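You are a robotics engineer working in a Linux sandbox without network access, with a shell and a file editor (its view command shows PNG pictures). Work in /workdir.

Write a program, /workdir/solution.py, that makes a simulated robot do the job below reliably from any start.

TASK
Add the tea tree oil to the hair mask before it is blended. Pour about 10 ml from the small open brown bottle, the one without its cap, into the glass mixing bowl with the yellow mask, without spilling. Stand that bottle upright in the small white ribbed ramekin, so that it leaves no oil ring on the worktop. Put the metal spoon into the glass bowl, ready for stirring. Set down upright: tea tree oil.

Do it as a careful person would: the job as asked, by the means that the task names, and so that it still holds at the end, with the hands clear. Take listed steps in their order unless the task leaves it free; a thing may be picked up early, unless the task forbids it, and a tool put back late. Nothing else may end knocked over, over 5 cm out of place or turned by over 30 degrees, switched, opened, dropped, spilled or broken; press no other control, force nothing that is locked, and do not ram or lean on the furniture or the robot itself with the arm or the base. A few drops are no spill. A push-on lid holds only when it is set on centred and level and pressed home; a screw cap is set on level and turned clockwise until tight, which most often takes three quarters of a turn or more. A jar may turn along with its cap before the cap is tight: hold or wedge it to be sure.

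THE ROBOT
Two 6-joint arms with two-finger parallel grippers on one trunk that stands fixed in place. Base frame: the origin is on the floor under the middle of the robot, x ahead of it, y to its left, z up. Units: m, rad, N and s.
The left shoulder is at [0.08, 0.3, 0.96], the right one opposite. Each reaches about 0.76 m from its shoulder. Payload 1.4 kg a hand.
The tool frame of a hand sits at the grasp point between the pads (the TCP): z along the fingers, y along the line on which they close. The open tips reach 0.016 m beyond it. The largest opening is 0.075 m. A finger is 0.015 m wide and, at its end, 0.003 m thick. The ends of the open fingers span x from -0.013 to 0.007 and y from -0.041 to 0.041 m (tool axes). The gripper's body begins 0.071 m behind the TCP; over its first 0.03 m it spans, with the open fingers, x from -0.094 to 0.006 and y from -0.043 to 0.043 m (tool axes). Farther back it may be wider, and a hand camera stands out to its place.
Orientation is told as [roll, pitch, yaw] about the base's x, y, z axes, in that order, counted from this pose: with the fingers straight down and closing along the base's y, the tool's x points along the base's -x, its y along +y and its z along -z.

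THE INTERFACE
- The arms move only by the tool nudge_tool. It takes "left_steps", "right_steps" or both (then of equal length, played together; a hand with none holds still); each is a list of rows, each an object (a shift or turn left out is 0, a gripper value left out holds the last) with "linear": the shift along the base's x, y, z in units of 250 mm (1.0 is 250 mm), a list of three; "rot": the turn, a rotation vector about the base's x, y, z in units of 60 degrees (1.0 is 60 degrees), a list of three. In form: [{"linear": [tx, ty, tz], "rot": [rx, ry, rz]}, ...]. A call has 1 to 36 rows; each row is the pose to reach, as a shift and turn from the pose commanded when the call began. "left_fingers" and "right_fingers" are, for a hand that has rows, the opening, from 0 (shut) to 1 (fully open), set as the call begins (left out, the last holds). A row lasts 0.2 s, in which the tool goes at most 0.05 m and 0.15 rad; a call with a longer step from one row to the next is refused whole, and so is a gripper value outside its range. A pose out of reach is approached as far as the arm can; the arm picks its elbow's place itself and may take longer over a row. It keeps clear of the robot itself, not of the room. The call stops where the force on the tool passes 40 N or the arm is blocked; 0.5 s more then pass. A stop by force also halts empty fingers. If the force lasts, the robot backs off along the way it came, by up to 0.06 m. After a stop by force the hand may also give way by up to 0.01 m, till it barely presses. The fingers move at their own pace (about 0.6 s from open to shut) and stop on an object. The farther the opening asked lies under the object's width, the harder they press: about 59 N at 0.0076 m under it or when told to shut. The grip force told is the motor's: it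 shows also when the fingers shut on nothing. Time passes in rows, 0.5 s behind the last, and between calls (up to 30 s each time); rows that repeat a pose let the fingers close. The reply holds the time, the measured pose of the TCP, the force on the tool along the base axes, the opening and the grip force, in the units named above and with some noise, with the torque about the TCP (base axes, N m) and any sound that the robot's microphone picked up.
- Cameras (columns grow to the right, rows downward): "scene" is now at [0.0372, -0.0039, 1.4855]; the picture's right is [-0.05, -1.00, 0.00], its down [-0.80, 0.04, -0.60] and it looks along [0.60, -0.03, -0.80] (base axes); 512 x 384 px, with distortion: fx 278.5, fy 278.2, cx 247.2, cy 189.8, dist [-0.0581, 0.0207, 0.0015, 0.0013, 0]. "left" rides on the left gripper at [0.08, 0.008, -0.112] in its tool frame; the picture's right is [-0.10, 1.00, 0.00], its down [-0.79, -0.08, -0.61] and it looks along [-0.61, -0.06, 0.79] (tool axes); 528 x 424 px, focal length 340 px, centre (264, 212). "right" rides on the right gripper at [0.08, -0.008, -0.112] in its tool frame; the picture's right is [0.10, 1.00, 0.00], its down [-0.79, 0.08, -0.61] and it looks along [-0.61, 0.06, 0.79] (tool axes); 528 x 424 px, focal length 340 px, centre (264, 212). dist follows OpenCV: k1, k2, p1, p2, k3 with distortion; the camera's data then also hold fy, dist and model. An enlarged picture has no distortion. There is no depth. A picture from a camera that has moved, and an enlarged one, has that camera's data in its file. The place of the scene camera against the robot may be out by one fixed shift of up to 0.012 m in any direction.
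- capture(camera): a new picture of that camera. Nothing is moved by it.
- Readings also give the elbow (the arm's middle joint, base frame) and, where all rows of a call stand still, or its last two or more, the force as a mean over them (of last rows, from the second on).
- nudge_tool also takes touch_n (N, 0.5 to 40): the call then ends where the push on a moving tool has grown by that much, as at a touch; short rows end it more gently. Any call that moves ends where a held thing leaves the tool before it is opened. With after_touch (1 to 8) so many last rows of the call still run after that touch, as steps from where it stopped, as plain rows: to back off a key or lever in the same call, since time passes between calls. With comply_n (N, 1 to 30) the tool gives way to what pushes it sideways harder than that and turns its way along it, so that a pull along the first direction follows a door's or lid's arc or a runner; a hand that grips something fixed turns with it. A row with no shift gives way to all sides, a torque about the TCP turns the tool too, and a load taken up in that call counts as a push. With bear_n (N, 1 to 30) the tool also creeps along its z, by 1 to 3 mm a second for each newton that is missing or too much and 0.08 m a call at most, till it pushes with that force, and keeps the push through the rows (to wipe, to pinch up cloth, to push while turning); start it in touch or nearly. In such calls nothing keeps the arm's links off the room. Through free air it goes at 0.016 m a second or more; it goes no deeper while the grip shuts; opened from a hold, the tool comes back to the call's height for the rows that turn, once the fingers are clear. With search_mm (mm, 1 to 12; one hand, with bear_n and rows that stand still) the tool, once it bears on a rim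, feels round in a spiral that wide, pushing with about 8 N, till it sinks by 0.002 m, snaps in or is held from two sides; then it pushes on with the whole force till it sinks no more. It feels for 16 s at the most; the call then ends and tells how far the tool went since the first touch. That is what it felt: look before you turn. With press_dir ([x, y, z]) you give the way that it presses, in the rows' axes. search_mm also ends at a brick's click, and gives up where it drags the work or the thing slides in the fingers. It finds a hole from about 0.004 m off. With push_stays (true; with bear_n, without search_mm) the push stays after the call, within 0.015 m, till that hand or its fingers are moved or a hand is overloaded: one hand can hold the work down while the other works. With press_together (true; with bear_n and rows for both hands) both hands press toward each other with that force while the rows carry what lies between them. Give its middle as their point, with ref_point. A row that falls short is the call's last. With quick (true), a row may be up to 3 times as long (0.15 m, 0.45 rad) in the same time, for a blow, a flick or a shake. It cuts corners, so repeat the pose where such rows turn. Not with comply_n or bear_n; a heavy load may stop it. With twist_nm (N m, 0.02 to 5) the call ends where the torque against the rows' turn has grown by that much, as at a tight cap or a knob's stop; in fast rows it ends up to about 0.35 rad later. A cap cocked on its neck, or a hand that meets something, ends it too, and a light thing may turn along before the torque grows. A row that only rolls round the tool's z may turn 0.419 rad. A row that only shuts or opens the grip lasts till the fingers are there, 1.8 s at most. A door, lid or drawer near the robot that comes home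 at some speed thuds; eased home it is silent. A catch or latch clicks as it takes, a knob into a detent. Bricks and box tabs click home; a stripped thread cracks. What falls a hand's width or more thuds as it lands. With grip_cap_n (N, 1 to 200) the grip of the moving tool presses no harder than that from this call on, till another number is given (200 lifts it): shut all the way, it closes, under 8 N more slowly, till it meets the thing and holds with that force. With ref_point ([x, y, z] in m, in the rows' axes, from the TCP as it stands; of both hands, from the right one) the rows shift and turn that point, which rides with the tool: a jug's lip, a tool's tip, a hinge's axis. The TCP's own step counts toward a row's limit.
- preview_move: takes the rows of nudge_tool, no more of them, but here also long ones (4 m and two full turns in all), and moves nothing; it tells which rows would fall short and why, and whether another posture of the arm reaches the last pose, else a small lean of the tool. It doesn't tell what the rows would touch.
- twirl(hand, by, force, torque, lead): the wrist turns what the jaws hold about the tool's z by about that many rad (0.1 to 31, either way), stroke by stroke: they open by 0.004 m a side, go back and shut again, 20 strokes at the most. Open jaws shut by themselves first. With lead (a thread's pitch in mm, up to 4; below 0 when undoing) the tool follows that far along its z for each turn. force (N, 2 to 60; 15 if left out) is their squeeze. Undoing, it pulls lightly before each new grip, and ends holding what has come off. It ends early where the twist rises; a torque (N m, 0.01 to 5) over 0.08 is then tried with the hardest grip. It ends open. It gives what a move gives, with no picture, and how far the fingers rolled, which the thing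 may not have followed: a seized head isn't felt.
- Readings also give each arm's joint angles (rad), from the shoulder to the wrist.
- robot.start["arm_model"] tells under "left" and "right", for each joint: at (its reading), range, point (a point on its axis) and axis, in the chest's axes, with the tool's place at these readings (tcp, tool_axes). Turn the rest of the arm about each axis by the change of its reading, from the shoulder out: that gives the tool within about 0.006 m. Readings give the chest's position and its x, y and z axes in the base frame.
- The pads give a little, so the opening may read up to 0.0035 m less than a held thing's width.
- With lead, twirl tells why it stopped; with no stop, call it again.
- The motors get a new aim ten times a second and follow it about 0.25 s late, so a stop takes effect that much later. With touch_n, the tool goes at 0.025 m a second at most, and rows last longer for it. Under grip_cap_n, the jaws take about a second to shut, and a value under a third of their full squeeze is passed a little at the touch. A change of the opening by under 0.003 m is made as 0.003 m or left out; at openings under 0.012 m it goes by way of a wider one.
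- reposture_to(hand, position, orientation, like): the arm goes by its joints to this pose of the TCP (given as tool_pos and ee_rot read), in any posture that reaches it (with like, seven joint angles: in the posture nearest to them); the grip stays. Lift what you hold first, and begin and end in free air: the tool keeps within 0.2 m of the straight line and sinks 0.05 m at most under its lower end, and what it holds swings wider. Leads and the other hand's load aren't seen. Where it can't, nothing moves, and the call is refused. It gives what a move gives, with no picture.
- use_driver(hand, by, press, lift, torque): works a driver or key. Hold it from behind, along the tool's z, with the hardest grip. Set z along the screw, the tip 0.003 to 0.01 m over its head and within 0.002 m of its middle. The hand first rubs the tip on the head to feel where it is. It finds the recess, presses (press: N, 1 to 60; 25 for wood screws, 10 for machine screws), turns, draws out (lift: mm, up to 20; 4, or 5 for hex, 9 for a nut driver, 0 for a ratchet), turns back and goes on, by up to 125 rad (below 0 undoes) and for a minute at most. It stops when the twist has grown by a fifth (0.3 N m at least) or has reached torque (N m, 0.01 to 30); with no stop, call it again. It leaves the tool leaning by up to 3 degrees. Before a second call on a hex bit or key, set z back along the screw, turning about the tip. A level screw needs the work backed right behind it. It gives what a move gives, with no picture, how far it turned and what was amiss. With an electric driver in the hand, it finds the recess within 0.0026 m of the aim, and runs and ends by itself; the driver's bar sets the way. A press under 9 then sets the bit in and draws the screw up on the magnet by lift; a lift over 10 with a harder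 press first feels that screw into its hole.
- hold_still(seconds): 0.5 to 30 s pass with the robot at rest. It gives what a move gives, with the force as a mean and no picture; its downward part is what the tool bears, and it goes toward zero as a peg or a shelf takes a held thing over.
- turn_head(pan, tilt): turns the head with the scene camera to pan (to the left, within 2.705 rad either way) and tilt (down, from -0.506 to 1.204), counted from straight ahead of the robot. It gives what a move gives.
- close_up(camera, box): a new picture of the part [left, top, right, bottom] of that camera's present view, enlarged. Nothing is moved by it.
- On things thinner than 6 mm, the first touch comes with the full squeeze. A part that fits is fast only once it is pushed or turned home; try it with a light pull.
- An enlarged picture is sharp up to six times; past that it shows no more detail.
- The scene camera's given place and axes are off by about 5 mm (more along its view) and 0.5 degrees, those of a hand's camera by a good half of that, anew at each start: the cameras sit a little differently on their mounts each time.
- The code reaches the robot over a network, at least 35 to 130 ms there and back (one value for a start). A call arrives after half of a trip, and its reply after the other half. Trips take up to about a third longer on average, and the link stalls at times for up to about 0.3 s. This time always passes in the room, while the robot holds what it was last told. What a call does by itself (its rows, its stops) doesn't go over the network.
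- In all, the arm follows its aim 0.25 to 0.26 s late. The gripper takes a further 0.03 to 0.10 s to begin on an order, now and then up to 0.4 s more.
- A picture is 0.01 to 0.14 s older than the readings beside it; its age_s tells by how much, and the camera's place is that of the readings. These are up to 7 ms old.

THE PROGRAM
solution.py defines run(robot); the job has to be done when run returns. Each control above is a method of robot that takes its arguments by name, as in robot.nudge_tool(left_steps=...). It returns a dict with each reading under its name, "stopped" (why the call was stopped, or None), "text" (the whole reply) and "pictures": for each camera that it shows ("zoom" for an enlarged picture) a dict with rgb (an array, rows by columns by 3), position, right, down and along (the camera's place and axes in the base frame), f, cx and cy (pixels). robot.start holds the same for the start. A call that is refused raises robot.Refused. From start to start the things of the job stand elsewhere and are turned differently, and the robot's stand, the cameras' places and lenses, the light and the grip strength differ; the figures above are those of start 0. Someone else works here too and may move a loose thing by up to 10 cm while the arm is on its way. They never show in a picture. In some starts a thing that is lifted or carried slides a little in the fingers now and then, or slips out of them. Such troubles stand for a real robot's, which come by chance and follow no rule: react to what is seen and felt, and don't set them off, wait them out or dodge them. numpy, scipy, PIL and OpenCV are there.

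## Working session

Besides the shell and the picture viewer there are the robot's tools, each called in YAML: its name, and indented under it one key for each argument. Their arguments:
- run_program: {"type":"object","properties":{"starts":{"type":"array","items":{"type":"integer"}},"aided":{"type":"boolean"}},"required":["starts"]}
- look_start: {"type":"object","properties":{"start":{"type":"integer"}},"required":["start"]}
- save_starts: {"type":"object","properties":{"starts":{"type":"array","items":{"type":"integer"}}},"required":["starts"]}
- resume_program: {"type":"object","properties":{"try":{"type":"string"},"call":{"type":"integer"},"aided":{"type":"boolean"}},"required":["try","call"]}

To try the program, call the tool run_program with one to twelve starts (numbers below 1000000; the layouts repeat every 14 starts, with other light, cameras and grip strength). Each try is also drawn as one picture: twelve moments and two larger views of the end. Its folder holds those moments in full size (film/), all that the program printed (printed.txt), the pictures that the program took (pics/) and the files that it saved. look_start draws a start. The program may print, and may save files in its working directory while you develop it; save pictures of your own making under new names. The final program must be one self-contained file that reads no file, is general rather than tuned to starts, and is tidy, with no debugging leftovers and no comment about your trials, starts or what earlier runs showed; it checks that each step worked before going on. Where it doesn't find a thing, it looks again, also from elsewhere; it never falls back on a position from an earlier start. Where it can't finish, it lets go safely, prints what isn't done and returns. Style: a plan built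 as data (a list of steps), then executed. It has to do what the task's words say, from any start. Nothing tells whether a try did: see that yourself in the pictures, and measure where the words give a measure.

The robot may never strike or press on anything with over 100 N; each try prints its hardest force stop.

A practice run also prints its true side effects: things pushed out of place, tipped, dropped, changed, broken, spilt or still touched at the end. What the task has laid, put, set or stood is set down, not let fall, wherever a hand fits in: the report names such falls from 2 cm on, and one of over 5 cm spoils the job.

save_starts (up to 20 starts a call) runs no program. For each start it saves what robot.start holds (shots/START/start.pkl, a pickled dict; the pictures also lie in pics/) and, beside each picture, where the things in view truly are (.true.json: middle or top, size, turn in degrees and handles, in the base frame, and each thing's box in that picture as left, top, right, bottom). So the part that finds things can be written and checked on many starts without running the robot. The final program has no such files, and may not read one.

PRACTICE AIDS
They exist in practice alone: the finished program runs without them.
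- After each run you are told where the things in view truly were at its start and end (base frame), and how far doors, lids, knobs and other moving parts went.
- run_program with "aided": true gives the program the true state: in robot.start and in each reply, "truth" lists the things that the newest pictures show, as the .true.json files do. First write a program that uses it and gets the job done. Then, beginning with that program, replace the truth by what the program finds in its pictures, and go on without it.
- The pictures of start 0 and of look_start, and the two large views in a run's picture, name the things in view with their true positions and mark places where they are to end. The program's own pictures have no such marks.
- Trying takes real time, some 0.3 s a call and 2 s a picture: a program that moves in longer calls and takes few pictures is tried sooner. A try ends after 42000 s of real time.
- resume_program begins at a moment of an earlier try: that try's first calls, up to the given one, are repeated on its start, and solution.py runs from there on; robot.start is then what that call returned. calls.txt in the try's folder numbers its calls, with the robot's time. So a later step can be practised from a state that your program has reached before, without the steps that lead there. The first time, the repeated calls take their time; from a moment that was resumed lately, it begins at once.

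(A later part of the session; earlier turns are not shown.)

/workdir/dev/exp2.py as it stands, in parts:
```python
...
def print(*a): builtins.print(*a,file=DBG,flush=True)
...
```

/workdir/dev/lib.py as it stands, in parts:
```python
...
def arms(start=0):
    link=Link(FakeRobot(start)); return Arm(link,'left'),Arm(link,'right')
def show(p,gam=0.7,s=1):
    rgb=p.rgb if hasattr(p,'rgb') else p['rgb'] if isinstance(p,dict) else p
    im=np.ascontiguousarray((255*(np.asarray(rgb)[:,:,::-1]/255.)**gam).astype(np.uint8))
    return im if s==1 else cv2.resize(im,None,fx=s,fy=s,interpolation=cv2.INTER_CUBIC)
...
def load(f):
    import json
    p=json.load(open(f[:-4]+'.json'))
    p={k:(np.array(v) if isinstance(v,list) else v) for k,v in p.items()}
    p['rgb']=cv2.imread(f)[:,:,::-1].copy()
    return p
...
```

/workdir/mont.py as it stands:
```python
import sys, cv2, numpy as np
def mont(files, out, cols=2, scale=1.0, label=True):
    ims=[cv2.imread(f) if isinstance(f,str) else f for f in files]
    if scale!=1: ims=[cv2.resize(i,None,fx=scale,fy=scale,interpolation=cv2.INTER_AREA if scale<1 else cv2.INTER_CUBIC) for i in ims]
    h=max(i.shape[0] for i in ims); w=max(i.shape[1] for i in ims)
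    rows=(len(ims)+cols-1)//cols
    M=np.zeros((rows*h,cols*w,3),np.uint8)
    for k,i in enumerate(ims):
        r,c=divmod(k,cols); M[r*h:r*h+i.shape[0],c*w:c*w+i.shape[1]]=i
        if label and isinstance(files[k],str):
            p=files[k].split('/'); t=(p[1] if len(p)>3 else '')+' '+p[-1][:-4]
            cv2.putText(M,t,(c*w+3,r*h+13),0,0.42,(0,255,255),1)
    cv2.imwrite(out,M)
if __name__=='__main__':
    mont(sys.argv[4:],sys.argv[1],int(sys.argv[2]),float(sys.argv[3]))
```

View /workdir/tmp/a.png

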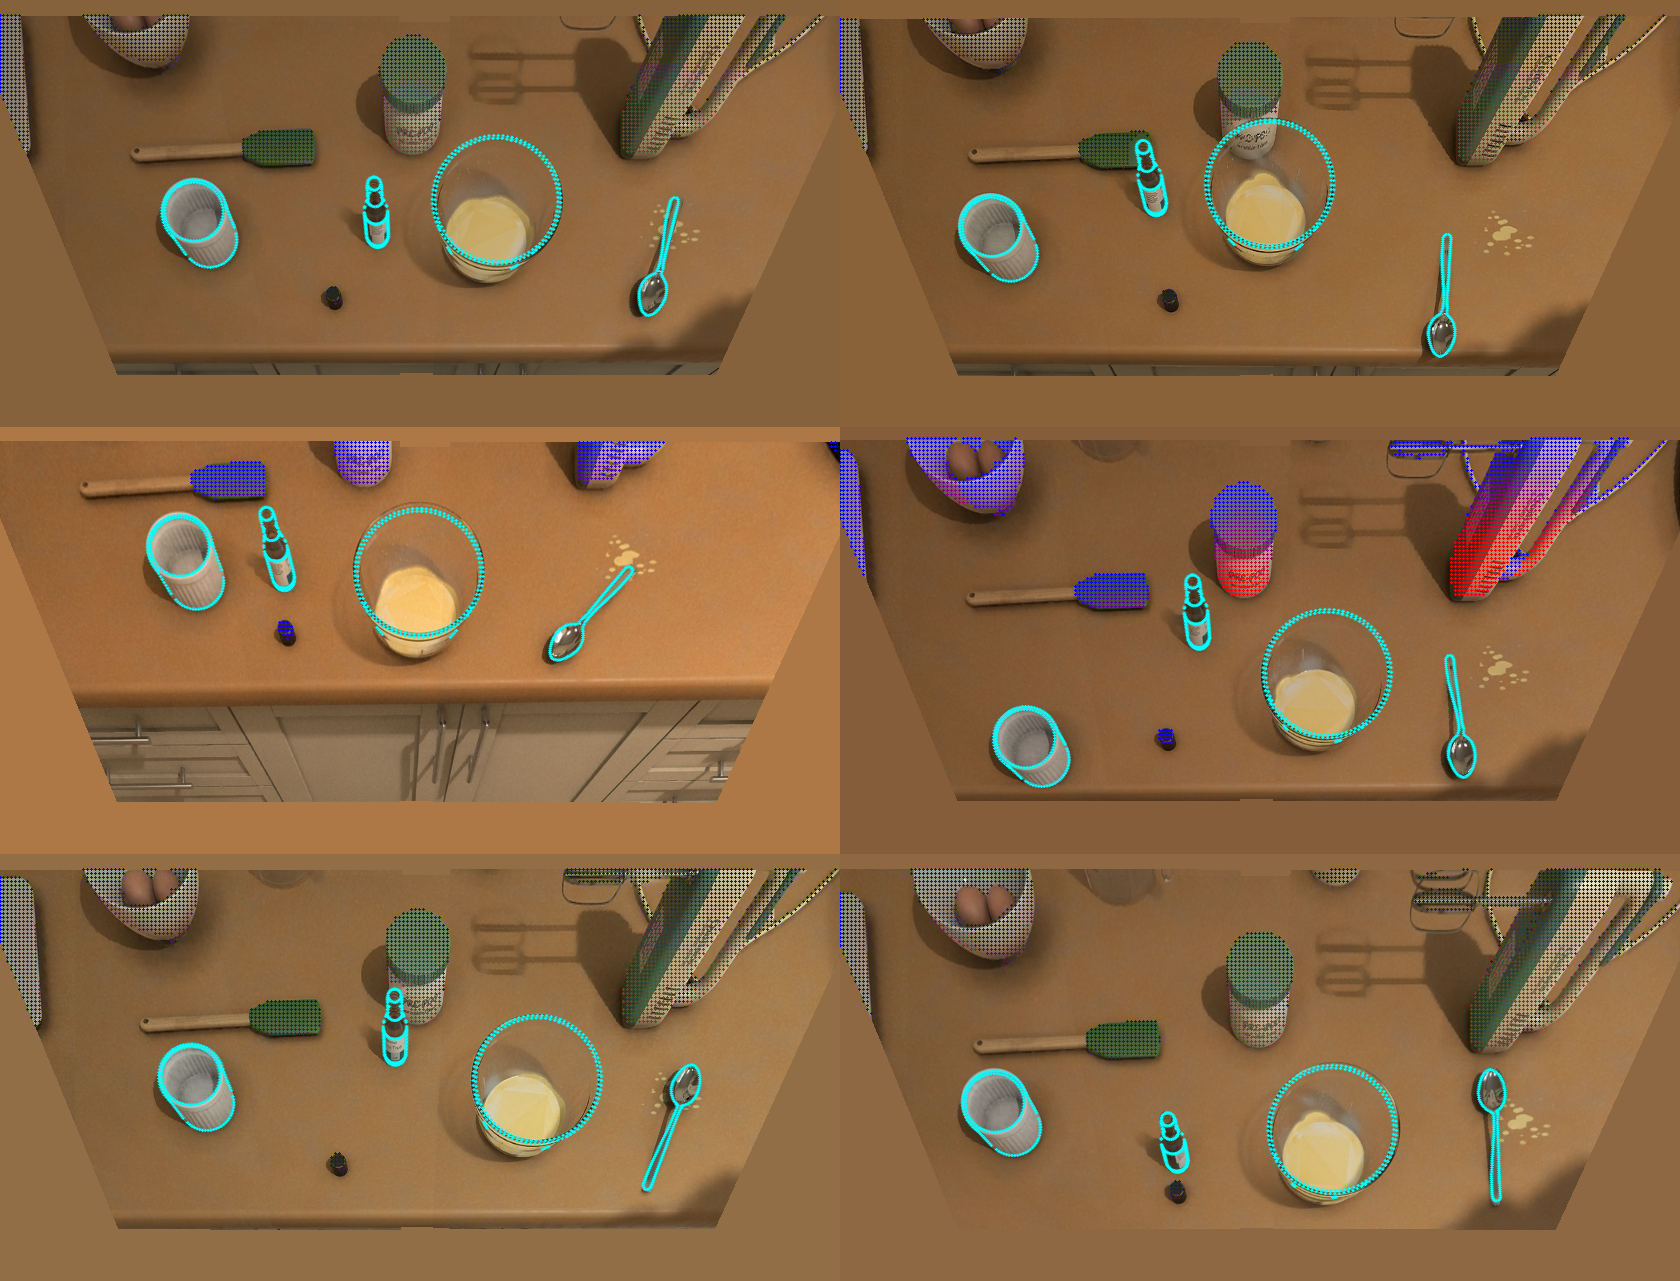

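```bash
cd /workdir; cat > dev/v4.py <<'E'
from lib import *
ims=[]
for s in (9,4,5,8):
    log=pickle.load(open('runs/010_start%d/log.pkl'%s,'rb'))
    caps=[r['pictures']['left'] for c,k,r in log if c=='capture' and k['camera']=='left']
    for p in (caps[1],caps[-1]):
        t=tint(cv2.GaussianBlur(np.asarray(p['rgb'],np.float32),(0,0),1.5))
        ims+=[show(p,0.9),cv2.applyColorMap(np.clip(t[...,1]/0.5*255,0,255).astype(np.uint8),cv2.COLORMAP_JET)]
mont(ims,'tmp/a.png',4,0.9)
L,R=arms(0); print(R.limits/DEG,R.zero/DEG,R.points,R.axes,R.mount)
E
python3 dev/v4.py
```

```text
[[-148.  173.]
 [ -88.  118.]
 [   2.  175.]
 [ -88.   88.]
 [   2.  178.]
 [-118.  118.]] [ -0.27   7.92 118.33  53.49  90.22  -0.34] [[ 0.06  -0.3    0.919]
 [ 0.08  -0.3    0.96 ]
 [ 0.117 -0.3    1.222]
 [ 0.349 -0.301  1.125]
 [ 0.389 -0.301  1.051]
 [ 0.35  -0.301  1.016]] [[ 0.     0.     1.   ]
 [ 0.005  1.     0.   ]
 [ 0.005  1.     0.   ]
 [ 0.005  1.     0.   ]
 [-1.     0.005 -0.005]
 [ 0.005 -0.004 -1.   ]] [[ 0.098 -0.788 -0.608  0.08 ]
 [ 0.995  0.077  0.06  -0.008]
 [-0.    -0.611  0.791 -0.111]
 [ 0.     0.     0.     1.   ]]
```

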